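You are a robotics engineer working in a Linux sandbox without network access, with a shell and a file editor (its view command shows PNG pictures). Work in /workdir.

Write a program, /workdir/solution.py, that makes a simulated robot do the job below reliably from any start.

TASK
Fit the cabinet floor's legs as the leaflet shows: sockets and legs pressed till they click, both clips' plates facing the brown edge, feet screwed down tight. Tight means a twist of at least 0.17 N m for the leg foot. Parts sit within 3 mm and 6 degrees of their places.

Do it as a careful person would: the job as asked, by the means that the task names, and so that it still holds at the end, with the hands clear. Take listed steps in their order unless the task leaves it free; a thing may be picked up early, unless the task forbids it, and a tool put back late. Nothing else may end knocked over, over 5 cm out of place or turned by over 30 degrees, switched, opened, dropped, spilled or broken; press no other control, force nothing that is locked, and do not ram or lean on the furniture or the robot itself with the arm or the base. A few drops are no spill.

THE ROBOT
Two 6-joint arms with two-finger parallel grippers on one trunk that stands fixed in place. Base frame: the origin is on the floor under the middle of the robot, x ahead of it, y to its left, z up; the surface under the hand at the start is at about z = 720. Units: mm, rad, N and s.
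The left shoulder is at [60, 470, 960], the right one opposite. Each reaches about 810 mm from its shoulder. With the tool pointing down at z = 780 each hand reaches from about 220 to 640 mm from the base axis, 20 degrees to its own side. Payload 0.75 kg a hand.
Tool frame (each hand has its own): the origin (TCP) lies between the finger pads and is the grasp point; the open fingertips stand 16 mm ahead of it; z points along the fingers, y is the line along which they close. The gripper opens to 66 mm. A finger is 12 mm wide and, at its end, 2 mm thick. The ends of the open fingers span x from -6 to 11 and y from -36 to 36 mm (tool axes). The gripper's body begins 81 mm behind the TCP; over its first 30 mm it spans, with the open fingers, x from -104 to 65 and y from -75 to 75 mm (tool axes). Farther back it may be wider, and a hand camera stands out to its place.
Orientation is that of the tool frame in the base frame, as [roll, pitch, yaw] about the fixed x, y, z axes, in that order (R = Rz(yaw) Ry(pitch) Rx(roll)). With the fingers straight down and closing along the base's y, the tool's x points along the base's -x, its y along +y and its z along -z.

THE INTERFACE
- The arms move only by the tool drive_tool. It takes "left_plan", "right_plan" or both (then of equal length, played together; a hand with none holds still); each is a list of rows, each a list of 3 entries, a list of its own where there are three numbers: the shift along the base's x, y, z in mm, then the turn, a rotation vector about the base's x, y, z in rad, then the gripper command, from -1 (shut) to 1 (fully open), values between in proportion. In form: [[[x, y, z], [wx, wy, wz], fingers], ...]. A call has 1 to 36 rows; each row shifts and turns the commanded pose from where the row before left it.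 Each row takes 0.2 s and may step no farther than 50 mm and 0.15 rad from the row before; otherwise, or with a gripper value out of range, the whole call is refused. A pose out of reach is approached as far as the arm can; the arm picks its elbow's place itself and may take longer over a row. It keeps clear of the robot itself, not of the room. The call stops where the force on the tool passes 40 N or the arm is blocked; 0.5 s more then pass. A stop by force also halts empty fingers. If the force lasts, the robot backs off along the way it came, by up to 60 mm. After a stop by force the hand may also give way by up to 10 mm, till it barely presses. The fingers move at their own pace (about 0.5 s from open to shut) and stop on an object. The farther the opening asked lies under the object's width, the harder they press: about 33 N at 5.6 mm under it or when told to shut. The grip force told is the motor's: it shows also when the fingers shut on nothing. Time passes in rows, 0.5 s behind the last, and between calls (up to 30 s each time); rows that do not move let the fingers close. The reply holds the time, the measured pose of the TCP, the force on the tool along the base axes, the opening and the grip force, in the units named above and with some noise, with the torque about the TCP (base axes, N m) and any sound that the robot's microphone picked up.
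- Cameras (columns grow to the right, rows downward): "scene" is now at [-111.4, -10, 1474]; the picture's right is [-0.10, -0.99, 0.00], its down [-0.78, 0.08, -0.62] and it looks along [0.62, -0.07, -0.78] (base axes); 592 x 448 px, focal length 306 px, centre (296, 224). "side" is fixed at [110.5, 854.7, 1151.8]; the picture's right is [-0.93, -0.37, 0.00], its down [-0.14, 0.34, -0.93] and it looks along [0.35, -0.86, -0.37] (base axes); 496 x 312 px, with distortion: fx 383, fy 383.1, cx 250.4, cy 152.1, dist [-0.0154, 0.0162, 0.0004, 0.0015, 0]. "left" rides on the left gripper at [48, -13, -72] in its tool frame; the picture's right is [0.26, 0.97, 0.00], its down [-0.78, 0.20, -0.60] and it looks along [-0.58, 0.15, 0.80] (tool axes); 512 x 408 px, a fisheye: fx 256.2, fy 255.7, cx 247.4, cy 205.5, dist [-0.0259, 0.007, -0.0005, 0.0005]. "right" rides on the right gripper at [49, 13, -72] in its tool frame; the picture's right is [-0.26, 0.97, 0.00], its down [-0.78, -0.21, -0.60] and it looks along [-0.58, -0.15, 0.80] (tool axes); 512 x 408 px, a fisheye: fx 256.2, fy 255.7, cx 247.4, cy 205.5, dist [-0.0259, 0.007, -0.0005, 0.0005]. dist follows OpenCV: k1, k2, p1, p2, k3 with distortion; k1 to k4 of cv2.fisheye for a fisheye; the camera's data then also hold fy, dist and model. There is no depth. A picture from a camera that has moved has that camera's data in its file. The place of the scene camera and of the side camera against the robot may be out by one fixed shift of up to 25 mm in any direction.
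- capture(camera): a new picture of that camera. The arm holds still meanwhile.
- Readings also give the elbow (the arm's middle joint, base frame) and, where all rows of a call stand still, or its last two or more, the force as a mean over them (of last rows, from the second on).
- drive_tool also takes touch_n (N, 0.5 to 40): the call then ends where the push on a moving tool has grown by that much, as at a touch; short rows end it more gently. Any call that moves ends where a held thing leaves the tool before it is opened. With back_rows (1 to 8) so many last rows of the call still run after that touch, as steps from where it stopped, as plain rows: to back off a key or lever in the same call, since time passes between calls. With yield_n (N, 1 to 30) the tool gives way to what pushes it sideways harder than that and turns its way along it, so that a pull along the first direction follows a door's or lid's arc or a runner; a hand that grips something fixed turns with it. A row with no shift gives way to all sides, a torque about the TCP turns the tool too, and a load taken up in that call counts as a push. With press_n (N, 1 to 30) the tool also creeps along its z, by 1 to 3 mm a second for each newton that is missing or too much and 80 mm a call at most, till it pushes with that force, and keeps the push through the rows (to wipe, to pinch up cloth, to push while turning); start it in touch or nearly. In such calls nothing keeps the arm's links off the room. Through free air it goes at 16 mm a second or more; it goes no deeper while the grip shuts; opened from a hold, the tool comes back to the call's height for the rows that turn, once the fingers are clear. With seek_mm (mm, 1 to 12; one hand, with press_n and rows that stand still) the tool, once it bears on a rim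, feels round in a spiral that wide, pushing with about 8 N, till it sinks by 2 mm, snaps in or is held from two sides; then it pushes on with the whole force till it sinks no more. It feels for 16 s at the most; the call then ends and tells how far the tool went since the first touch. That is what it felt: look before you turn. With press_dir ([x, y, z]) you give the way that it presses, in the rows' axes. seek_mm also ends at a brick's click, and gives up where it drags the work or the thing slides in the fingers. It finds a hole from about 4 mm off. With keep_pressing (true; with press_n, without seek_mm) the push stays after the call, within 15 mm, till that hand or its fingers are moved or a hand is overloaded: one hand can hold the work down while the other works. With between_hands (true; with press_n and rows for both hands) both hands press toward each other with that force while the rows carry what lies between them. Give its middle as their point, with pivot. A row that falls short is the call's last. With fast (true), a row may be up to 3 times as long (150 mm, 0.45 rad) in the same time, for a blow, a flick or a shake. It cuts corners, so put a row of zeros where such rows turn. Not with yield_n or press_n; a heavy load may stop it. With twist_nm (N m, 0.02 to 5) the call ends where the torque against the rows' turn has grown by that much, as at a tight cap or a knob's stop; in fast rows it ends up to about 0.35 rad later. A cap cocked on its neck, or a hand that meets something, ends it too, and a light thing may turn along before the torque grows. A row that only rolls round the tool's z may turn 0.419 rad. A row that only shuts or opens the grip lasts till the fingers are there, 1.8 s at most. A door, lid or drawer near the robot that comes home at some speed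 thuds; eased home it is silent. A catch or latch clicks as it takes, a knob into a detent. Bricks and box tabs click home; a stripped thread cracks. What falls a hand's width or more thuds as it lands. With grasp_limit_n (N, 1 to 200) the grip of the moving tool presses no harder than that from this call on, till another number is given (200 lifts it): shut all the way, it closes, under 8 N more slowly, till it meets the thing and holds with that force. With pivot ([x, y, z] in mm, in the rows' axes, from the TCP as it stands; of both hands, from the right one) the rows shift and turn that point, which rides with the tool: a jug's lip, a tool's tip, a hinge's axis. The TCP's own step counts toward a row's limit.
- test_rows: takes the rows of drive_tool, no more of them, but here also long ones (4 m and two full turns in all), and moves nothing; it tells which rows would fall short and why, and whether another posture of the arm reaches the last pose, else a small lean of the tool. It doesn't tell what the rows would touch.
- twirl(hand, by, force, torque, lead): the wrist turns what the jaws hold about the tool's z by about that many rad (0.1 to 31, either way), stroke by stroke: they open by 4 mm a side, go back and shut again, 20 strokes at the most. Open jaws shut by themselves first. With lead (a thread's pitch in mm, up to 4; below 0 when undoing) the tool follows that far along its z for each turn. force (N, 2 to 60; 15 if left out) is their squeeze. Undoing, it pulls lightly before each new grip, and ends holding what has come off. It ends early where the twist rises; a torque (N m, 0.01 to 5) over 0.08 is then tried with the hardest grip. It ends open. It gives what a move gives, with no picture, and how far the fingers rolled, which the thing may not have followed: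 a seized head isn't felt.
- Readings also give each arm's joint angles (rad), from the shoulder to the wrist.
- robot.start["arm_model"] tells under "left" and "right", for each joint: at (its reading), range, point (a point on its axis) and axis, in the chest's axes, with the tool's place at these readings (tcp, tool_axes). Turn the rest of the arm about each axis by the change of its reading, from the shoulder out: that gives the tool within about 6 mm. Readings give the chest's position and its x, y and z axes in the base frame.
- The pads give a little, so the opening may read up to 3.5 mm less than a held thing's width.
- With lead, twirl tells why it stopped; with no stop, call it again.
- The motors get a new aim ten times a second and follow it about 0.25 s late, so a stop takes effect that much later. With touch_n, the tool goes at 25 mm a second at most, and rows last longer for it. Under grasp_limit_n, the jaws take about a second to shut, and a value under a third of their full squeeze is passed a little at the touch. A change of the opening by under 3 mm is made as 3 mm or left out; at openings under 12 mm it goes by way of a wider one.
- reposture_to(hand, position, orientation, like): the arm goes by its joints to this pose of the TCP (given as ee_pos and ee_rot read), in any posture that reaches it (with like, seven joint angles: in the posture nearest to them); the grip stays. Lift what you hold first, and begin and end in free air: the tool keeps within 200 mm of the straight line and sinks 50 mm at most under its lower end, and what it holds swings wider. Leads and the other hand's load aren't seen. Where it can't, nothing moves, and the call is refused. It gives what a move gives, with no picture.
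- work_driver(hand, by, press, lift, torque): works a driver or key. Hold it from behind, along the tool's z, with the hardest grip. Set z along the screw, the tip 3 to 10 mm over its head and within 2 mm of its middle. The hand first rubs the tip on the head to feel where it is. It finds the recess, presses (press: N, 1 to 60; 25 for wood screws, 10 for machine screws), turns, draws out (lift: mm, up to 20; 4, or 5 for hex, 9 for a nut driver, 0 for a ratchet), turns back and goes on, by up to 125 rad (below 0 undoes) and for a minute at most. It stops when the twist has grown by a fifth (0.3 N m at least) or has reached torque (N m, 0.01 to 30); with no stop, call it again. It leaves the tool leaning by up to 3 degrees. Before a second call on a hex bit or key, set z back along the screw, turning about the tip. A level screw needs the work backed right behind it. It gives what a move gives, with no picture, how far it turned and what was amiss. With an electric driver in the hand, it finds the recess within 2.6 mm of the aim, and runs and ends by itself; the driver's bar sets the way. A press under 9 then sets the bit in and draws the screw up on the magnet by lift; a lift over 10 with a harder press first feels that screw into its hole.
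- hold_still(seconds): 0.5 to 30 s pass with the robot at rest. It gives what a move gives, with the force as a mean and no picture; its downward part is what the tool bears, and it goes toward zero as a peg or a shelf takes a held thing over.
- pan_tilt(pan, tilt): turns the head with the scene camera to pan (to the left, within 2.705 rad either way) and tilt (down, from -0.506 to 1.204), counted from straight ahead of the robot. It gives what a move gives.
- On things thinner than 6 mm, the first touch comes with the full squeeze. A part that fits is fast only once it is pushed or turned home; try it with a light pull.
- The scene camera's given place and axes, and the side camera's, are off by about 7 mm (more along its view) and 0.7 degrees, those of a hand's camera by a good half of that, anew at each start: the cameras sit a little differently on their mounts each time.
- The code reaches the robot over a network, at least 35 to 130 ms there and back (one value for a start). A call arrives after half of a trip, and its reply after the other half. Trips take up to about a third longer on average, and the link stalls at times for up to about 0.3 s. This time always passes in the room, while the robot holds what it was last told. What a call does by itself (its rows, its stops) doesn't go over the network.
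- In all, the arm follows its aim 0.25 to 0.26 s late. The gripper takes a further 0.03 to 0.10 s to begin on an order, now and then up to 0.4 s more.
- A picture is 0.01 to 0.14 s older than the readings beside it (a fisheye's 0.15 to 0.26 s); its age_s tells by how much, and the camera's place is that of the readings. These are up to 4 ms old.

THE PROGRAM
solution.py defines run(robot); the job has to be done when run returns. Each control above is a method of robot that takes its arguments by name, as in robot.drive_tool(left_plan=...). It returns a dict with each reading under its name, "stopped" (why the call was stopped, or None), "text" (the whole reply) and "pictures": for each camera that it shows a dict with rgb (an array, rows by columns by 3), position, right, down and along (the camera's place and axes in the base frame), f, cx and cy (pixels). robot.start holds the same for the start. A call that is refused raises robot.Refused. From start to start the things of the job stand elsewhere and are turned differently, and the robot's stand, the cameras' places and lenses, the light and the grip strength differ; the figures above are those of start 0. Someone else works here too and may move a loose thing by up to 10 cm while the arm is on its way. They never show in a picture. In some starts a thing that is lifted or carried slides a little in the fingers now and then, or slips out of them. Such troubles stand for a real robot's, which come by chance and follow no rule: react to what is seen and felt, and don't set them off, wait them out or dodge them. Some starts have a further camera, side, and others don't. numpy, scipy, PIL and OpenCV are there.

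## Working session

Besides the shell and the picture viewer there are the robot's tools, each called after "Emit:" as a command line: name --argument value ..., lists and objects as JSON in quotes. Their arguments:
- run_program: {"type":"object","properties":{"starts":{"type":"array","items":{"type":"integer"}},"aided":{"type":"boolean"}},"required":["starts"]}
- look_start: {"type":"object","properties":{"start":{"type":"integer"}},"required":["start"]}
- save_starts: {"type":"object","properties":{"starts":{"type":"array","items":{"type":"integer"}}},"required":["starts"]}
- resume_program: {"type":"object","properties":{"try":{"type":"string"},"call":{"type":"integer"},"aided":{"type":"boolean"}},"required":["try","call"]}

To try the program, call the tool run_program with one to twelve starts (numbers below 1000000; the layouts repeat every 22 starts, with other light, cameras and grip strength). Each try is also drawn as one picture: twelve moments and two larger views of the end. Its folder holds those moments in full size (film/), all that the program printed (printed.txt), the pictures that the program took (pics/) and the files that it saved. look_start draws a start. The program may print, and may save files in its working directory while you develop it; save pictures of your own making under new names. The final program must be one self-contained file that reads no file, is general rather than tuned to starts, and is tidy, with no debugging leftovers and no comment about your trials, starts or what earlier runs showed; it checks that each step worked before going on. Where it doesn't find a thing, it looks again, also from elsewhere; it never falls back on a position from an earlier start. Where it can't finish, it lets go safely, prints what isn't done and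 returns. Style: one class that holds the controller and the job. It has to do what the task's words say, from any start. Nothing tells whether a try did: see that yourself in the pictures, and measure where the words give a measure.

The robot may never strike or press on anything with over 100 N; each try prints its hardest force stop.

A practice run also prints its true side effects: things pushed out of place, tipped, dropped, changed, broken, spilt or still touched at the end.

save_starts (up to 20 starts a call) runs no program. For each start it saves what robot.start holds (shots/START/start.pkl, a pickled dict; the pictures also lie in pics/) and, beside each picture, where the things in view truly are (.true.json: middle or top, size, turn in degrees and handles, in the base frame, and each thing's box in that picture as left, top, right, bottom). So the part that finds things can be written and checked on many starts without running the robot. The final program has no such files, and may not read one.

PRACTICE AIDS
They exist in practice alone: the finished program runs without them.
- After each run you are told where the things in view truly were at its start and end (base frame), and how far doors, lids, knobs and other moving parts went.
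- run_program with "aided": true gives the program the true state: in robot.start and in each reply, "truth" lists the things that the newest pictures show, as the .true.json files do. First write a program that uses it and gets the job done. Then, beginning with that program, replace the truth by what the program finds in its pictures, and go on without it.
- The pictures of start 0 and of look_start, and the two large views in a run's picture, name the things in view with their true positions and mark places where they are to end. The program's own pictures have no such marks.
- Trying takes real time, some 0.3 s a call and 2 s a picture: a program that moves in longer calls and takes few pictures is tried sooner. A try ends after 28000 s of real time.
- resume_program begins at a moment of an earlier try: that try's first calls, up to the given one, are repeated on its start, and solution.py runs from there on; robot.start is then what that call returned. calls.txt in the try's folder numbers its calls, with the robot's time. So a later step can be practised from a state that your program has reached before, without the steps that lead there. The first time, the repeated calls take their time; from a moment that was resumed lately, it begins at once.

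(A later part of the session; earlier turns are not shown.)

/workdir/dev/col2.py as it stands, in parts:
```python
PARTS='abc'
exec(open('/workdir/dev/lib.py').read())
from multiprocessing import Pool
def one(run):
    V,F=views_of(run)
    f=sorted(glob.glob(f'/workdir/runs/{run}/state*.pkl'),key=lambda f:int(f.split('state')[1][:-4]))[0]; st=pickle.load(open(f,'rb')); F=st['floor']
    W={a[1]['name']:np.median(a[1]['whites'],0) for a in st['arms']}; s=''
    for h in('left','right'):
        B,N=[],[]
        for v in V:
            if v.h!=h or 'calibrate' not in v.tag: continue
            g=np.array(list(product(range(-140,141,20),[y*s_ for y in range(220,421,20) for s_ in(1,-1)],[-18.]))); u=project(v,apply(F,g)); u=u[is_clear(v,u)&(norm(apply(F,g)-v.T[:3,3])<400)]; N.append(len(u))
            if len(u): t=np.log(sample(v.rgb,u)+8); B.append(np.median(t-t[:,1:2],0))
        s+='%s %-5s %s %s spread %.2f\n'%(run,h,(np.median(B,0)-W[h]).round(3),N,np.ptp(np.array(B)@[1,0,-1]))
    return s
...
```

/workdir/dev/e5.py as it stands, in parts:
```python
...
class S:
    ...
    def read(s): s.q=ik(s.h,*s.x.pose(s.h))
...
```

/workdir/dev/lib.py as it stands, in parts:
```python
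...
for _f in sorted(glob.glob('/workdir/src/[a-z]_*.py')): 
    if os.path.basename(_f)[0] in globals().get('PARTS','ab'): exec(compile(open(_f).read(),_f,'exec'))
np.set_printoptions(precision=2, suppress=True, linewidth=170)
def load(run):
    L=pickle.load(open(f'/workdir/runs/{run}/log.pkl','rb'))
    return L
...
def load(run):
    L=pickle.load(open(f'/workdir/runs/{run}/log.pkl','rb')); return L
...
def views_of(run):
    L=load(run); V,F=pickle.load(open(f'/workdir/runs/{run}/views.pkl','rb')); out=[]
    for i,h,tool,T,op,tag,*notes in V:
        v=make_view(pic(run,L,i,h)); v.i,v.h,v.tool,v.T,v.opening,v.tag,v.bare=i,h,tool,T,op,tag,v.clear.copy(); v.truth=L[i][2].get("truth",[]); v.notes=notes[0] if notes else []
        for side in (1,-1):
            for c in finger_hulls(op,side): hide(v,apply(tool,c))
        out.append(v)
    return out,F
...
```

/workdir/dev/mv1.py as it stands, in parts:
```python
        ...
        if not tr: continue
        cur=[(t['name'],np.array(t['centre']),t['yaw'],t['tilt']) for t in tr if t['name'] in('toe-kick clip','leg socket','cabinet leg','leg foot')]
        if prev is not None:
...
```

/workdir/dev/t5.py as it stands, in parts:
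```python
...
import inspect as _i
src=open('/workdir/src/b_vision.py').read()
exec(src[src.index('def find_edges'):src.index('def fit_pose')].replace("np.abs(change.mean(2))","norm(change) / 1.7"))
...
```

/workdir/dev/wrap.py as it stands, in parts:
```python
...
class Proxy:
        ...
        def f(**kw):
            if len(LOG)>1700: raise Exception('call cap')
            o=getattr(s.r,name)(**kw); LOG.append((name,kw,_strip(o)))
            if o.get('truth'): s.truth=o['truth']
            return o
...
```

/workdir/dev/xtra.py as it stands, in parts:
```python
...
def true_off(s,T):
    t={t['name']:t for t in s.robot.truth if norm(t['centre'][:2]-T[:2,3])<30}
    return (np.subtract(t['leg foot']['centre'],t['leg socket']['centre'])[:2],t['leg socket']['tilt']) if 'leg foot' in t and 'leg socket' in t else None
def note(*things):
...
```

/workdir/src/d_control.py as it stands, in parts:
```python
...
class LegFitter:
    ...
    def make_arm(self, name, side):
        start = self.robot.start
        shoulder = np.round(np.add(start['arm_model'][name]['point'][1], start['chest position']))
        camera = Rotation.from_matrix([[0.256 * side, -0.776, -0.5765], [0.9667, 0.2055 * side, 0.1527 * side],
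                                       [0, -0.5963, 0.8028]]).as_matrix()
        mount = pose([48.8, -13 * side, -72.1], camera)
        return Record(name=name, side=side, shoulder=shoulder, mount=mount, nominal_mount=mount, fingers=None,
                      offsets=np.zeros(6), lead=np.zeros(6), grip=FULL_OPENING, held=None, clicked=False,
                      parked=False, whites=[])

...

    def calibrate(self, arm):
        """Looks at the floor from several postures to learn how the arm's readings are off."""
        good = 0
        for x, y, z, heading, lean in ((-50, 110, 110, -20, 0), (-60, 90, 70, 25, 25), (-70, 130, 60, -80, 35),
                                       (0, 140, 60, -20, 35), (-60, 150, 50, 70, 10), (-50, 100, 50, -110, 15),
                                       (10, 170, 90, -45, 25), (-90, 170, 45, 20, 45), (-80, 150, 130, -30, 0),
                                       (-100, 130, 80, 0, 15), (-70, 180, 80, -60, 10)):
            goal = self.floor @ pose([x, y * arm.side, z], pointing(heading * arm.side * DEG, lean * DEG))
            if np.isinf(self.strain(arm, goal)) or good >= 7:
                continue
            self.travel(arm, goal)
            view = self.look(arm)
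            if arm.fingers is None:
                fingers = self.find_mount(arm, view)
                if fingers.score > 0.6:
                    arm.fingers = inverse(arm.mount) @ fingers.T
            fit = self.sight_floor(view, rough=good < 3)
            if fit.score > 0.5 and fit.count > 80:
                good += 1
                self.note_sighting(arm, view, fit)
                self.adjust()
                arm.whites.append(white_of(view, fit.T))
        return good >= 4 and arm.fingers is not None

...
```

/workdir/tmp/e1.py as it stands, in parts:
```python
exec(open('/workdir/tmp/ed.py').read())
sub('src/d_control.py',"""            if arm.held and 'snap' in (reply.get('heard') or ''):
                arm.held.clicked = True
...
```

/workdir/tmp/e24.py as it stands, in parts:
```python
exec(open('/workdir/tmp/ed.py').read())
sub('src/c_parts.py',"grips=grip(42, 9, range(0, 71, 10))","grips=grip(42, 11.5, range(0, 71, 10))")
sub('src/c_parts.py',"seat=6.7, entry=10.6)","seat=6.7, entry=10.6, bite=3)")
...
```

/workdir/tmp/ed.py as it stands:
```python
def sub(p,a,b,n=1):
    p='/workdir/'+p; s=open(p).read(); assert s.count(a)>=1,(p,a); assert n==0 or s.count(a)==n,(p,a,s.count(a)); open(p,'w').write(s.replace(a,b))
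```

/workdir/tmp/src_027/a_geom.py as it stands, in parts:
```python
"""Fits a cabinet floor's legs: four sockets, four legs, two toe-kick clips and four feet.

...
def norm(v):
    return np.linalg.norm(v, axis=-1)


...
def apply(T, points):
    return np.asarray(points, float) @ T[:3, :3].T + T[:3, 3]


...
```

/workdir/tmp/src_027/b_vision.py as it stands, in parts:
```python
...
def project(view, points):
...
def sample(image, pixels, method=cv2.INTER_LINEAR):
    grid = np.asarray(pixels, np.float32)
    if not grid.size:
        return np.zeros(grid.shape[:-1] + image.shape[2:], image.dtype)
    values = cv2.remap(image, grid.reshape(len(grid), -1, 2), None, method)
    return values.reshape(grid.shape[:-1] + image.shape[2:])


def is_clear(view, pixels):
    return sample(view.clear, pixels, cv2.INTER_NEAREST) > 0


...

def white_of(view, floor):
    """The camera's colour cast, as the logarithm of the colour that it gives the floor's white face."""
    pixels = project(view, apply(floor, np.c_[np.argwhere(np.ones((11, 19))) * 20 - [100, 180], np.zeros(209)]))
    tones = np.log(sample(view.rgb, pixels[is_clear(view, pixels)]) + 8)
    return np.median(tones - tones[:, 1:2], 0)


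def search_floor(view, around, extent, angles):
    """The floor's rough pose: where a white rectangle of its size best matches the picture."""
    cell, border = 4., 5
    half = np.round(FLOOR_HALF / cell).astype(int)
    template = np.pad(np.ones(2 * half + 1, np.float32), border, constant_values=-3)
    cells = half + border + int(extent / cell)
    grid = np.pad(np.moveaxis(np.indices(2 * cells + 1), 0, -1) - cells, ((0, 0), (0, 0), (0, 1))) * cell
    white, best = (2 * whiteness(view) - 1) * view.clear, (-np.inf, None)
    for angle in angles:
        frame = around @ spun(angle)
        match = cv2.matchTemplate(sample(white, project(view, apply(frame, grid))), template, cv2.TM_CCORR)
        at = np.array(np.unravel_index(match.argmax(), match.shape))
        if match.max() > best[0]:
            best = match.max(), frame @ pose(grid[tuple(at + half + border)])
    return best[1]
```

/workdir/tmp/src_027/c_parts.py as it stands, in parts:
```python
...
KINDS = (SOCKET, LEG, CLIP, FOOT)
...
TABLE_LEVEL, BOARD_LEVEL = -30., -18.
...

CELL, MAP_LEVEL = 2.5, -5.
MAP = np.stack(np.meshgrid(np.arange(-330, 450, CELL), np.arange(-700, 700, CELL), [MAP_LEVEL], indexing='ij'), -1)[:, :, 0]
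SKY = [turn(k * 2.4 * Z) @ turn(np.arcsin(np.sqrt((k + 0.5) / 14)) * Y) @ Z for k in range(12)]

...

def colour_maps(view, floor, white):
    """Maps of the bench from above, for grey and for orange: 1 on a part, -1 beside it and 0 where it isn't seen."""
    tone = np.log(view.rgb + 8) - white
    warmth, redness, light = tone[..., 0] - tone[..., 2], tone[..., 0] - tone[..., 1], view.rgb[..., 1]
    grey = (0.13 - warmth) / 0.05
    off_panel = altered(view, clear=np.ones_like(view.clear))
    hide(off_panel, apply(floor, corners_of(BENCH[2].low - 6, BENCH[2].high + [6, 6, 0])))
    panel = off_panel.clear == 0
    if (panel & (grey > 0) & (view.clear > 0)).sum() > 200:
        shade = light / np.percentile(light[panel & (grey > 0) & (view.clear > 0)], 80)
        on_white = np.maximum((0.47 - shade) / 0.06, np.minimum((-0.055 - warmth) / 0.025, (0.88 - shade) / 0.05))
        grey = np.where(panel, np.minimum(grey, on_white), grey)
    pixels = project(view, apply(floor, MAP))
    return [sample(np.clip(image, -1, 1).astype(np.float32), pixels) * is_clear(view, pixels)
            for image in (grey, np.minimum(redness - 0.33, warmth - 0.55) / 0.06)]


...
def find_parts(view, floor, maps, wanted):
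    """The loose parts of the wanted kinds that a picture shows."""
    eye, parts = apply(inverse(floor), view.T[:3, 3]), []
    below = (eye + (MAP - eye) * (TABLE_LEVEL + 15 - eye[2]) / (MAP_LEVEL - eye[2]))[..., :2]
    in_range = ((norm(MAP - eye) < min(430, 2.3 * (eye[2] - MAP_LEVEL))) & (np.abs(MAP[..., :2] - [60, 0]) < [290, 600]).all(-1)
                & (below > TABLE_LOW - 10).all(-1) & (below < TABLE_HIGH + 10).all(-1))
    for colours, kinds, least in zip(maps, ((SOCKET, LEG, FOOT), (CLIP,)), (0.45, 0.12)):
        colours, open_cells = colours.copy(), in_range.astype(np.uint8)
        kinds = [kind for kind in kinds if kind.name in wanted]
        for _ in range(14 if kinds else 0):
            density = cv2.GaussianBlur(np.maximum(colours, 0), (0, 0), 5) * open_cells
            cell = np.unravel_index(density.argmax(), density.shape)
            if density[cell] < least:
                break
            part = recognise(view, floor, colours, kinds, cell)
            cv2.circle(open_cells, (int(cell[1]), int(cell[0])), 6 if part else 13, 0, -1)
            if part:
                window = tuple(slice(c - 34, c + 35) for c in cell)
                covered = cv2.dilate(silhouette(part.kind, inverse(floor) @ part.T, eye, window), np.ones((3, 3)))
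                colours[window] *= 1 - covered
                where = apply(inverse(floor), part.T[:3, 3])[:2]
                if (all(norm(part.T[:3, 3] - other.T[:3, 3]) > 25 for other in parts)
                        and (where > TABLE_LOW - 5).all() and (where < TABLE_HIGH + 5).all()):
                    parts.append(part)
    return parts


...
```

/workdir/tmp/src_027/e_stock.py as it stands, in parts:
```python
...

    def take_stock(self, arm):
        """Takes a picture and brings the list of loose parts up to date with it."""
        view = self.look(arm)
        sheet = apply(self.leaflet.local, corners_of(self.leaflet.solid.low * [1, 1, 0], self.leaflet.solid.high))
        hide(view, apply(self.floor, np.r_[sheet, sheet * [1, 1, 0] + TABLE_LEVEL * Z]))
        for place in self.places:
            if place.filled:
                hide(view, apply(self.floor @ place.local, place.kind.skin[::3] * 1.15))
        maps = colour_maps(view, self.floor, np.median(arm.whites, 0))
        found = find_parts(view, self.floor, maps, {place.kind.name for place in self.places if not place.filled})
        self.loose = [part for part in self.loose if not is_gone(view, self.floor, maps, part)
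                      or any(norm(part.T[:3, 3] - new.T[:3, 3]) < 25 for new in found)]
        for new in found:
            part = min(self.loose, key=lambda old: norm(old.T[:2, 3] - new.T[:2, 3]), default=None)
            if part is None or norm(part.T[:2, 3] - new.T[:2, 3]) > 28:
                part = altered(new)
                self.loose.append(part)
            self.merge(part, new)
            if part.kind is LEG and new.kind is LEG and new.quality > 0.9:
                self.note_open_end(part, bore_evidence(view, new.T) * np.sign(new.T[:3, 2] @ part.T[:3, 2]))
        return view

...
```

```bash
cd /workdir; python3 - <<'E'
exec(open('/workdir/tmp/ed.py').read())
s=open('/workdir/src/b_vision.py').read()
a=s.index('def white_of('); b=s.index('def search_floor(')
open('/workdir/src/b_vision.py','w').write(s[:a]+s[b:])
sub('src/c_parts.py','''def colour_maps(view, floor, white):
''','''def colour_casts(view, floor):
    """The camera's colour cast, as a logarithm, at each point of the kit board in view. The white floor may be overexposed."""
    points = apply(floor, list(product(range(-140, 141, 20), [*range(-420, -219, 20), *range(220, 421, 20)], [BOARD_LEVEL])))
    pixels = project(view, points[norm(points - view.T[:3, 3]) < 400])
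    tones = np.log(sample(view.rgb, pixels[is_clear(view, pixels)]) + 8)
    return list(tones - tones[:, 1:2] - BOARD_TONE)


def colour_maps(view, floor, cast):
''')
sub('src/c_parts.py',"tone = np.log(view.rgb + 8) - white","tone = np.log(view.rgb + 8) - cast")
sub('src/c_parts.py',"CELL, MAP_LEVEL = 2.5, -5.\n","CELL, MAP_LEVEL = 2.5, -5.\nBOARD_TONE = np.array([0.145, 0, -0.15], np.float32)\n")
sub('src/c_parts.py','''        grey = np.where(panel, np.minimum(grey, on_white), grey)
''','''        grey = np.where(panel, np.minimum(grey, on_white), grey)
    grey[view.rgb[..., 0] > 245] = -1
''')
sub('src/c_parts.py',"(0.45, 0.12)):","(LEAST, 0.12)):")
sub('src/d_control.py',"whites=[]","casts=[]")
sub('src/d_control.py',"arm.whites.append(white_of(view, fit.T))","arm.casts += colour_casts(view, fit.T)")
sub('src/e_stock.py',"np.median(arm.whites, 0)","np.median(arm.casts, 0)")
E
cat > dev/det9.py <<'E'
# replays the set-up survey: python3 dev/det9.py least runs...
PARTS='abcde'
exec(open('/workdir/dev/lib.py').read().replace("exec(compile(open(_f).read(),_f,'exec'))","_s=globals().get('_s','')+open(_f).read()").replace("np.set_printoptions","exec(compile(_s,'src','exec')); np.set_printoptions",1))
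from multiprocessing import Pool
LEAST=float(sys.argv[1])
NAME={'leg socket':'socket','cabinet leg':'leg','leg foot':'foot','toe-kick clip':'clip'}
def unflat(o):
    if isinstance(o,tuple) and len(o)==2 and isinstance(o[0],str):
        return [k for k in KINDS if k.name==o[1]][0] if o[0]=='K' else Record(**{k:unflat(v) for k,v in o[1].items()})
    return [unflat(v) for v in o] if isinstance(o,list) else o
def one(run):
    V,F=views_of(run); f=sorted(glob.glob(f'/workdir/runs/{run}/state*.pkl'),key=lambda f:int(f.split('state')[1][:-4]))[0]; n0=int(f.split('state')[1][:-4]); st=pickle.load(open(f,'rb'))
    J=LegFitter.__new__(LegFitter); J.floor=st['floor']; J.leaflet=unflat(st['leaflet']); J.loose=[]; J.places=[Record(kind=k,filled=False) for k in KINDS]
    arms={h:Record(casts=sum((colour_casts(v,J.floor) for v in V if v.h==h and 'calibrate' in v.tag),[])) for h in('left','right')}
    truth={}; t0=time.process_time(); n=0; hits=miss=false=0
    global find_parts
    _fp=find_parts; got=[]
    def find_parts(*a): got[:]=_fp(*a); return list(got)
    for v in V:
        if v.i>n0 or 'take_stock' not in v.tag: continue
        for t in v.truth:
            if t['name'] in NAME: truth[tuple(t['centre'][:2])]=t
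        J.look=lambda arm:v; J.take_stock(arms[v.h]); n+=1
        for p in got:
            ok=any(norm(p.T[:2,3]-t['centre'][:2])<22 and NAME.get(t['name'])==p.kind.name for t in v.truth); hits+=ok; false+=not ok and p.quality>.7
    find_parts=_fp
    T=[]
    for t in truth.values():
        if all(norm(np.subtract(t['centre'],u['centre']))>8 for u in T): T.append(t)
    bad=['MISS %s %s'%(t['name'],t['centre']) for t in T if not any(norm(p.T[:2,3]-t['centre'][:2])<22 and p.kind.name==NAME[t['name']] for p in J.loose)]
    bad+=['FALSE %s %s q%.1f'%(p.kind.name,p.T[:3,3].round(),p.quality) for p in J.loose if not any(norm(p.T[:2,3]-t['centre'][:2])<22 and p.kind.name==NAME[t['name']] for t in T)]
    return '%s views %d %.1fs/view hits %d false %d minq %.1f %s'%(run,n,(time.process_time()-t0)/n,hits,false,min(p.quality for p in J.loose),bad)
with Pool(2) as p:
    for l in p.imap(one,sys.argv[2:]): print(l,flush=True)
E
R="028_start73 027_start58 027_start52 028_start72 028_start84 027_start61 028_start69 026_start29"; python3 dev/det9.py 0.45 $R; python3 dev/det9.py 0.3 $R
```

```text
028_start73 views 33 1.1s/view hits 108 false 1 minq 1.7 []
027_start58 views 16 1.2s/view hits 56 false 0 minq 1.7 []
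027_start52 views 16 1.1s/view hits 56 false 1 minq 1.5 []
028_start72 views 16 1.3s/view hits 56 false 0 minq 1.5 []
028_start84 views 16 1.3s/view hits 53 false 1 minq 1.3 []
027_start61 views 16 1.4s/view hits 57 false 0 minq 0.2 ['FALSE foot [ 308. -399.  746.] q0.2']
028_start69 views 16 1.4s/view hits 56 false 0 minq 1.6 []
026_start29 views 16 1.4s/view hits 59 false 0 minq 1.7 []
028_start73 views 33 1.5s/view hits 109 false 2 minq 1.7 []
027_start58 views 16 1.5s/view hits 56 false 0 minq 1.7 []
027_start52 views 16 1.6s/view hits 57 false 1 minq 1.5 []
028_start72 views 16 1.6s/view hits 57 false 0 minq 1.5 []
028_start84 views 16 1.6s/view hits 53 false 1 minq 1.3 []
027_start61 views 16 1.5s/view hits 57 false 0 minq 0.2 ['FALSE foot [373. 365. 757.] q0.7', 'FALSE foot [ 308. -399.  746.] q0.2']
028_start69 views 16 1.5s/view hits 56 false 0 minq 1.6 []
026_start29 views 16 1.5s/view hits 59 false 0 minq 1.7 []
```

```bash
cd /workdir; sed -i 's/(LEAST, 0.12)):/(0.36, 0.12)):/' src/c_parts.py; python3 dev/mv1.py 027 028 2>&1 | cut -c1-200 | tail -30; cat dev/cover2.py; grep -h "press_down" -A6 runs/028_start{66,68,72}/out.txt | grep "foot height" | head -20; grep -h "  clip " runs/028_start*/out.txt | wc -l;  grep -h "  clip None" runs/028_start*/out.txt | wc -l
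```

```text
027_start54 320 cabinet leg [702. 377. 736.] 11.0 90 -> [754. 361. 736.] 29.0 90 d54 r703 hand 64
027_start57 186 leg foot [ 428. -271.  747.] 57.0 0 -> [ 368. -222.  747.] 58.0 0 d77 r395 hand 62
027_start60 19 leg socket [425. 295. 751.] -90.0 0 -> [434. 392. 749.] -85.0 0 d97 r382 hand 98
027_start61 380 toe-kick clip [485. 275. 739.] 28.0 0 -> [418. 295. 739.] 22.0 0 d70 r398 hand 64
027_start64 95 cabinet leg [ 494. -191.  748.] 26.0 90 -> [ 531. -206.  748.] 97.0 90 d40 r540 hand 98
027_start64 284 cabinet leg [582. 183. 835.] 116.0 1 -> [583. 182. 825.] 118.0 1 d10 r597 hand 45
027_start64 295 cabinet leg [582. 181. 816.] 117.0 1 -> [581. 182. 808.] 117.0 1 d8 r595 hand 46
027_start64 297 cabinet leg [581. 182. 805.] 117.0 1 -> [582. 182. 797.] 117.0 0 d8 r596 hand 47
027_start65 245 cabinet leg [648. 506. 736.] 172.0 90 -> [595. 517. 736.] -99.0 90 d54 r537 hand 71
028_start66 476 leg foot [ 634. -378.  735.] 40.0 0 -> [ 703. -427.  737.] 47.0 50 d85 r644 hand 75
028_start68 279 cabinet leg [ 618. -499.  736.] 7.0 90 -> [ 536. -521.  736.] 98.0 90 d85 r479 hand 59
028_start77 502 leg foot [ 640. -394.  735.] -131.0 0 -> [ 698. -364.  735.] -128.0 0 d65 r647 hand 69
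028_start79 200 leg foot [ 428. -271.  747.] 57.0 0 -> [ 506. -295.  747.] 61.0 0 d82 r479 hand 64
rows=pickle.load(open('/workdir/tmp/layouts.pkl','rb')); move,share,reps=float(sys.argv[4]),int(sys.argv[5]),int(sys.argv[6]); only=sys.argv[7].split(','); rng=np.random.default_rng(share); K={k.name:k for k in KINDS}
J.leaflet.local=pose([172,0,-21],turn(-60*DEG*Y)); tot={k:[0,0] for k in K}; t0=time.time()
if len(sys.argv)>8: J.leeway=float(sys.argv[8])
TILTS=dict(socket=(0,24,36),leg=(90,),clip=(0,),foot=(0,50,180))
for s,k,c,yaw,tilt,f,fy in rows[share::2]:
    kind=K[k]; J.floor=pose([f[0]+4.75,f[1],750])
    if k not in only: continue
    for rep in range(reps):
        for a in J.arms: a.offsets=rng.normal(0,1.2*DEG,6); a.held=None
        places=[p for p in P if p.kind is kind]; pl=places[rng.integers(len(places))]; idx=[p is pl for p in P].index(True)
        for j,p in enumerate(P): p.filled=p.done=j<idx
        J.loose=[]; obs=J.obstacles()
        for _ in range(50):
            at=apply(inverse(J.floor),c)+turn(rng.uniform(0,7)*Z)@X*move*rng.uniform(.6,1); at[2]=support_level(at)
            T=J.floor@pose(at)@resting(kind.skin,turn(rng.uniform(0,7)*Z)@turn(rng.choice(TILTS[k])*DEG*Y)@turn((k!='socket')*rng.uniform(0,7)*Z))
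            if distances(obs,apply(T,kind.skin)).min()>-.3 and (at[:2]>TABLE_LOW+20).all() and (at[:2]<TABLE_HIGH-20).all() and at[2]<0: break
        else: continue
        part=loose_part(kind,T,2,1.*(kind is LEG)); part.leeway=3; J.loose=[part]; tot[k][0]+=1
        if not any(len(J.holds(a,part,True).T) for a in sorted(J.arms,key=lambda a:norm(a.shoulder-T[:3,3]))):
            tot[k][1]+=1; print(s,pdesc(J,part),T[:3,3].round(),'r%.0f'%min(norm((T[:3,3]-a.shoulder)[:2]) for a in J.arms),flush=True)
print(tot,'%.0fs'%(time.time()-t0))
[473]   foot height -0.1 score 0.79 off [-0.03  0.26 -0.13] true (array([0., 0.]), 0)
[599]   foot height -0.4 score 0.75 off [-0.21 -0.24 -0.36] true (array([0., 0.]), 0)
[748]   foot height 0.6 score 0.78 off [0.19 0.06 0.64] true (array([0., 0.]), 0)
[879]   foot height 0.5 score 0.76 off [ 0.33 -0.12  0.49] true (array([0., 0.]), 0)
[565]   foot height -0.0 score 0.82 off [-0.05  0.2  -0.03] true (array([0., 0.]), 0)
[675]   foot height -0.3 score 0.69 off [-0.49 -0.13 -0.34] true (array([0., 0.]), 0)
[806]   foot height 1.0 score 0.74 off [ 0.07 -0.04  0.97] true (array([0., 0.]), 0)
[925]   foot height 2.8 score 0.73 off [ 1.42 -0.32  2.87] true (array([-1.,  1.]), 1)
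[638]   foot height 0.1 score 0.60 off [-0.01  0.2   0.08] true (array([0., 0.]), 0)
[763]   foot height -0.3 score 0.76 off [-0.06 -0.47 -0.29] true (array([0., 0.]), 0)
[898]   foot height 0.4 score 0.80 off [0.02 0.26 0.39] true (array([0., 0.]), 0)
[1002]   foot height 0.8 score 0.74 off [ 0.1  -0.43  0.82] true (array([0., 0.]), 0)
66
0
```

```bash
cd /workdir; awk -F'[][]' '$2>=900 && $2<=935' runs/028_start68/out.txt | cut -c1-180; for f in runs/028_start*/out.txt; do grep -B1 "press_down" $f | grep "foot height" | awk '{printf "%s ",$4}'; echo -n " | "; grep -A6 "press_down" $f | grep "foot height" | awk '{printf "%s ",$4}'; echo; done; grep -h "STOP" runs/028_start{66,68,72}/out.txt | cut -c1-150
```

```text
[902]   stroke 3 of 180 lean 0 [0.   0.12 0.04] tilt 0.3 F [0.6 0.  2.1] Mz -0.15 op 47.9 STOP
[906]   floor 0.72 146 [-2.15 -0.25 -2.13] [-0.07 -0.99  0.24] 
[906]   foot height 2.4 score 0.68 off [ 1.26 -0.3   2.45] true (array([-1.,  1.]), 1)
[909]   home 3 [-0.71 -0.   -0.18] 0.3 el 76
[912]   stroke 2 of 180 lean 0 [-0.04  0.06  0.05] tilt 0.3 F [0.3 0.6 2.5] Mz -0.16 op 47.9 STOP
[916]   floor 0.71 153 [-2.28 -0.4  -2.05] [-0.11 -0.88  0.34] 
[916]   foot height 2.2 score 0.72 off [1.18 0.03 2.17] true (array([-1.,  1.]), 1)
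[916]   press_down
[918]   home 2 [-0.2   0.58 -1.38] 0.1 el 76
[925]   floor 0.70 140 [-2.34  0.08 -2.56] [-0.12 -1.17  0.21] 
[925]   foot height 2.8 score 0.73 off [ 1.42 -0.32  2.87] true (array([-1.,  1.]), 1)
[927] == square 1 real 3772
[930]   floor 0.69 333 [ 2.04 -0.97 -0.67] [ 0.02 -0.28  0.88] MOVED
[930]   clip -0.2 [ 440.95 -148.34  780.68] [([431.0, -150.0, 781.0], -90.0), ([501.0, -10.0, 741.0], -90.0)]
[930] == square 0 real 3781
[933]   floor 0.70 328 [ 0.34 -1.17 -0.15] [-0.65 -0.31 -0.48] MOVED
[933]   clip -0.9 [439.27 129.83 780.92] [([430.0, 131.0, 782.0], -92.0), ([501.0, -10.0, 741.0], -90.0)]
0.1 -0.3 0.9 0.5  | -0.1 -0.4 0.6 0.5 
-0.0 -0.3 0.3 0.9  | 0.1 -0.3 0.1 0.8 
0.2 -0.1 0.9 2.2  | -0.0 -0.3 1.0 2.8 
0.2 -0.2 0.6 -0.1  | 0.3 -0.1 0.5 -0.2 
-0.1 -0.1 0.2 -0.4  | -0.1 0.0 0.2 -0.2 
0.2 -0.1 0.4 0.9  | 0.1 -0.3 0.4 0.8 
-0.4 0.5 0.3  | -0.5 0.0 0.2 
-0.2 -0.2 0.9 1.3  | -0.1 -0.4 0.6 1.6 
0.4 0.1 0.6 0.2  | 0.1 -0.1 0.6 0.1 
-0.2 -0.2 0.5 -0.0  | -0.2 -0.2 0.5 -0.2 
0.2 -0.6 0.4 0.4  | 0.1 -0.6 0.3 0.2 
0.5 0.5 0.2 -0.4  | 0.3 0.0 0.1 -0.5 
[450]   stroke 2 of 180 lean 0 [-0.18  0.07  0.11] tilt 0.2 F [-2.6 -1.1 -0.7] Mz -0.19 op 48.3 STOP
[457]   stroke 3 of 180 lean 0 [-0.21  0.1   0.3 ] tilt 0.1 F [-1.7 -0.5  0.8] Mz -0.23 op 48.1 STOP
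[580]   stroke 3 of 180 lean 0 [0.05 0.06 0.01] tilt 0.2 F [-0.9 -0.2  3.3] Mz -0.22 op 48.0 STOP
[588]   stroke 3 of 180 lean 0 [-0.12  0.1   0.1 ] tilt 0.1 F [-1.7 -1.1  4.1] Mz -0.36 op 48.1 STOP
[726]   stroke 2 of 140 lean 30 [-1.02  0.06  0.07] tilt 0.5 F [-3.9  4.7 -3.3] Mz -0.37 op 48.1 STOP
[734]   stroke 2 of 140 lean 29 [-0.59  0.39  0.33] tilt 0.9 F [-4.8  4.3 -4.3] Mz -0.36 op 48.3 STOP
[858]   stroke 2 of 180 lean 1 [0.04 0.35 0.23] tilt 0.3 F [ 0.1 -0.8  1.9] Mz -0.21 op 48.3 STOP
[868]   stroke 2 of 180 lean 0 [ 0.12 -0.07  0.02] tilt 0.2 F [-1.2 -0.8  3.7] Mz -0.18 op 48.1 STOP
[547]   stroke 95 of 130 lean 25 [-0.15  0.29 -0.65] tilt 0.7 F [-1.  -0.6  3.5] Mz -0.05 op 48.6 STOP
[554]   stroke 1 of 130 lean 24 [-0.05 -0.26 -0.02] tilt 1.0 F [-3.5 -0.1 -3.6] Mz -0.33 op 48.3 STOP
[653]   stroke 3 of 180 lean 0 [ 0.03 -0.09  0.02] tilt 0.3 F [-0.8  1.2  2.5] Mz -0.18 op 48.3 STOP
[662]   stroke 2 of 180 lean 0 [ 0.1   0.09 -0.17] tilt 0.3 F [-0.3  1.   3.8] Mz -0.21 op 48.3 STOP
[784]   stroke 53 of 120 lean 30 [-0.33  0.65 -0.22] tilt 0.3 F [-0.4  0.6 -0.3] Mz 0.05 op 48.3 STOP
[791]   stroke 4 of 120 lean 29 [-1.74  1.12  0.46] tilt 0.6 F [-3.   4.3 -2.1] Mz -0.2 op 48.6 STOP
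[902]   stroke 3 of 180 lean 0 [0.   0.12 0.04] tilt 0.3 F [0.6 0.  2.1] Mz -0.15 op 47.9 STOP
[912]   stroke 2 of 180 lean 0 [-0.04  0.06  0.05] tilt 0.3 F [0.3 0.6 2.5] Mz -0.16 op 47.9 STOP
[617]   stroke 48 of 110 lean 35 [-0.71 -0.08  0.2 ] tilt 0.3 F [ 0.5 -0.1 -1.3] Mz -0.15 op 48.2 STOP
[624]   stroke 1 of 110 lean 34 [-0.97 -0.78  0.39] tilt 0.8 F [-4.2 -2.2 -4.1] Mz -0.37 op 47.9 STOP
[739]   stroke 3 of 180 lean 0 [-0.19  0.03 -0.1 ] tilt 0.2 F [-1.9 -1.1  1.9] Mz -0.26 op 48.2 STOP
[751]   stroke 3 of 180 lean 0 [-0.06 -0.03 -0.  ] tilt 0.1 F [-1.7 -1.   4. ] Mz -0.27 op 47.9 STOP
[880]   stroke 44 of 150 lean 20 [-0.38  0.07 -0.18] tilt 0.4 F [-0.2  0.5 -3.4] Mz -0.07 op 48.2 STOP
[887]   stroke 5 of 150 lean 20 [-0.34  0.05  0.09] tilt 0.8 F [-2.   2.1 -1.4] Mz -0.06 op 48.2 STOP
[980]   stroke 177 of 180 lean 0 [ 0.97  0.3  -1.74] tilt 0.4 F [0.1 0.7 2. ] Mz -0.01 op 47.9 STOP
[989]   stroke 3 of 180 lean 0 [-0.09 -0.12  0.05] tilt 0.4 F [0.3 0.  1.9] Mz -0.28 op 48.2 STOP
```

```bash
cd /workdir; cat > dev/tw1.py <<'E'
import pickle,sys,numpy as np,glob
for d in sys.argv[1:]:
    L=pickle.load(open(f'runs/{d}/log.pkl','rb')); show=-1; s=''
    for i,(n,k,o) in enumerate(L):
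        h='left' if 'left_plan' in k else 'right' if 'right_plan' in k else None
        if not h or not o.get('truth'): continue
        f=[t for t in o['truth'] if t['name']=='leg foot' and np.linalg.norm(np.subtract(t['centre'],o[h+'_ee_pos']))<40 and t['centre'][2]<833.5]
        if not f:
            if s: print(d,s); s=''
            continue
        if o[h+'_opening']<55 or 'OPEN' not in s[-5:]:
            s+=' %s%d:%+.2f'%('STOP' if o['stopped'] else 'T' if 'twist_nm' in k else 'C' if 'grasp_limit_n' in k else '',f[0]['yaw'],o[h+'_wrist_torque'][2]) if o[h+'_opening']<55 else ' %dOPEN'%f[0]['yaw']
E
python3 dev/tw1.py 028_start66 028_start68 028_start72 | sed 's/.*\( C[^C]*STOP[^C]*C[^C]*STOP\)/\1/' | cut -c1-330; python3 - <<'E'
import pickle
L=pickle.load(open('/workdir/runs/028_start68/log.pkl','rb')); print(L[902][2]['text'][:1500]); print([t for t in L[902][2]['truth'] if t['name']=='leg foot'])
E
```

```text
028_start66  155OPEN C156:-0.01 155:+0.02
 C55:-0.02 55:-0.01 STOP53:-0.19 53:-0.24 53OPEN C53:+0.02 53:-0.02 STOP50:-0.23 50:-0.22 50OPEN C50:-0.02 50:+0.02 50:-0.02 50:-0.01 50:-0.01 50OPEN
028_start66  46OPEN C46:-0.04 47:+0.01
 C-74:+0.02 -74:-0.08 STOP-77:-0.22 -77:-0.22 -77OPEN C-77:+0.00 -77:-0.10 STOP-80:-0.36 -80:-0.33 -81OPEN C-80:-0.07 -80:-0.09 -80:-0.06 -80:-0.03 -81:+0.00 -81OPEN
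028_start66  115OPEN C115:-0.06 115:-0.03
 C-108:+0.09 -108:+0.04 STOP-110:-0.37 -110:-0.35 -110OPEN C-110:+0.04 -110:-0.08 STOP-111:-0.36 -111:-0.35 -111OPEN C-111:+0.07 -111:-0.16 -111:-0.24 -111:-0.14 -111:-0.09 -111OPEN
028_start66  -96OPEN C-96:+0.00 -95:-0.01
 C-135:+0.01 -135:-0.01 STOP-137:-0.21 -137:-0.16 -137OPEN C-137:+0.03 -137:-0.07 STOP-140:-0.18 -140:-0.19 -140OPEN C-140:-0.01 -140:+0.01 -140:-0.06 -140:-0.05 -140:-0.01 -140OPEN
028_start68  -173OPEN C-173:-0.01 -173:-0.02
 C15:+0.04 15:-0.07 STOP-79:-0.05 -79:+0.01 -79OPEN C-79:-0.08 -79:+0.03 STOP-78:-0.33 -78:-0.25 -79OPEN C-79:-0.02 -79:-0.12 -79:-0.04 -79:+0.04 -79:+0.07 -79OPEN
028_start68  130OPEN C130:-0.01 130:-0.01
 C-44:-0.01 -44:-0.07 STOP-47:-0.18 -47:-0.25 -47OPEN C-47:-0.01 -47:-0.06 STOP-49:-0.21 -49:-0.19 -49OPEN C-49:+0.04 -49:+0.01 -49:-0.01 -49:+0.02 -49:+0.01 -49OPEN
028_start68  -175OPEN C-175:+0.01 -175:-0.03
 C-68:+0.04 -68:-0.13 STOP-120:+0.05 -120:+0.02 -120OPEN C-120:-0.09 -120:+0.02 STOP-124:-0.20 -124:-0.31 -125OPEN C-125:+0.09 -124:-0.12 -124:-0.13 -124:-0.08 -124:-0.07 -124OPEN
028_start68  -158OPEN C-158:+0.06 -158:+0.06
 C-84:+0.01 -84:-0.05 STOP-87:-0.15 -87:-0.19 -87OPEN C-87:+0.03 -87:-0.06 STOP-89:-0.16 -89:-0.17 -90OPEN C-90:+0.03 -90:-0.08 -89:-0.10 -89:-0.08 -90:-0.06 -90OPEN
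028_start72  -78OPEN C-78:+0.00 -78:+0.05
 C-132:-0.11 -132:+0.01 STOP-180:-0.15 -180:-0.13 -180OPEN C180:+0.01 -180:-0.12 STOP179:-0.37 179:-0.29 179OPEN C179:-0.08 179:-0.19 179:-0.26 179:-0.10 179:-0.05 179OPEN
028_start72  130OPEN C130:-0.02 130:+0.00
 C-89:-0.05 -89:+0.00 STOP-91:-0.26 -91:-0.25 -92OPEN C-92:-0.01 -92:+0.01 STOP-94:-0.27 -94:-0.27 -95OPEN C-95:+0.02 -95:+0.05 -95:-0.03 -95:-0.01 -95:+0.01 -95OPEN
028_start72  90OPEN C90:-0.04 90:+0.07
 C-4:-0.08 -4:-0.04 STOP-47:-0.07 -47:-0.03 -47OPEN C-47:+0.01 -47:+0.00 STOP-52:-0.06 -52:-0.03 -52OPEN C-52:-0.04 -52:+0.10 -52:+0.04 -52:+0.09 -52:+0.12 -52OPEN
028_start72  -159OPEN C-159:+0.03 -159:-0.01
 C53:-0.03 53:+0.00 T-49:+0.05 STOP-124:-0.01 -124:-0.04 -124OPEN C-124:-0.02 -124:-0.04 STOP-126:-0.28 -126:-0.25 -126OPEN C-126:-0.05 -126:-0.01 -126:-0.08 -126:+0.01 -126:-0.03 -126OPEN
028_start72  -94OPEN
time_s: 2157.7
left_ee_pos: [437.3, 128.6, 844.7]
left_ee_rot: [-3.134, 0.046, -2.373]
left_ft_force: [0.6, 0.0, 2.1]
left_wrist_torque: [0.23, 0.33, -0.15]
left_opening: 47.9
left_gripper_force: 23.3
left_joint angles: [0.752, 0.658, 0.0, 1.312, -0.049, 1.162, 1.538]
left_elbow: [228.1, 312.0, 1161.1]
right_ee_pos: [282.6, -551.9, 1170.6]
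right_ee_rot: [-3.142, 0.347, 2.784]
right_ft_force: [-0.9, 0.5, -0.5]
right_wrist_torque: [-0.02, 0.0, -0.04]
right_opening: 66.1
right_gripper_force: 0.1
right_joint angles: [-0.349, -0.56, 0.0, 1.745, -0.003, 1.609, 0.007]
right_elbow: [-41.9, -432.9, 1246.0]
left joints allow a turn about the tool's z of: [4.538, -1.396]
chest position: [-0.0, 0.0, 960.2]
chest axes: [[1.0, 0.0, 0.0], [0.0, 1.0, 0.0], [0.0, 0.0, 1.0]]
head pan, tilt: [0.002, 0.948]
stopped in row 3 (left hand): the torque grew by the amount asked; the commanded pose is now the measured one
[{'name': 'leg foot', 'centre': [574.0, 130.0, 831.0], 'size': [49.0, 49.0, 31.0], 'yaw': -124.0, 'tilt': 0, 'foot_top_z': [815.0, 847.0]}, {'name': 'leg foot', 'centre': [574.0, -151.0, 831.0], 'size': [49.0, 49.0, 31.0], 'yaw': -78.0, 'tilt': 0, 'foot_top_z': [815.0, 846.0]}, {'name': 'leg foot', 'centre': [437.0, 131.0, 831.0], 'size': [49.0, 49.0, 31.0], 'yaw': -87.0, 'tilt': 1, 'foot_top_z': [815.0, 847.0]}, {'name': 'leg foot', 'centre': [438.0, -150.0, 831.0], 'size': [49.0, 49.0, 31.0], 'yaw': -48.0, 'tilt': 0, 'foot_top_z': [815.0, 846.0]}]
```

```bash
cd /workdir && ls && wc -l src/*.py
```

```text
__pycache__
dev
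pics
runs
shots
solution.py
src
start0
tmp
   161 src/a_geom.py
   296 src/b_vision.py
   339 src/c_parts.py
   374 src/d_control.py
    92 src/e_stock.py
   133 src/f_plan.py
   505 src/g_job.py
  1900 total
```

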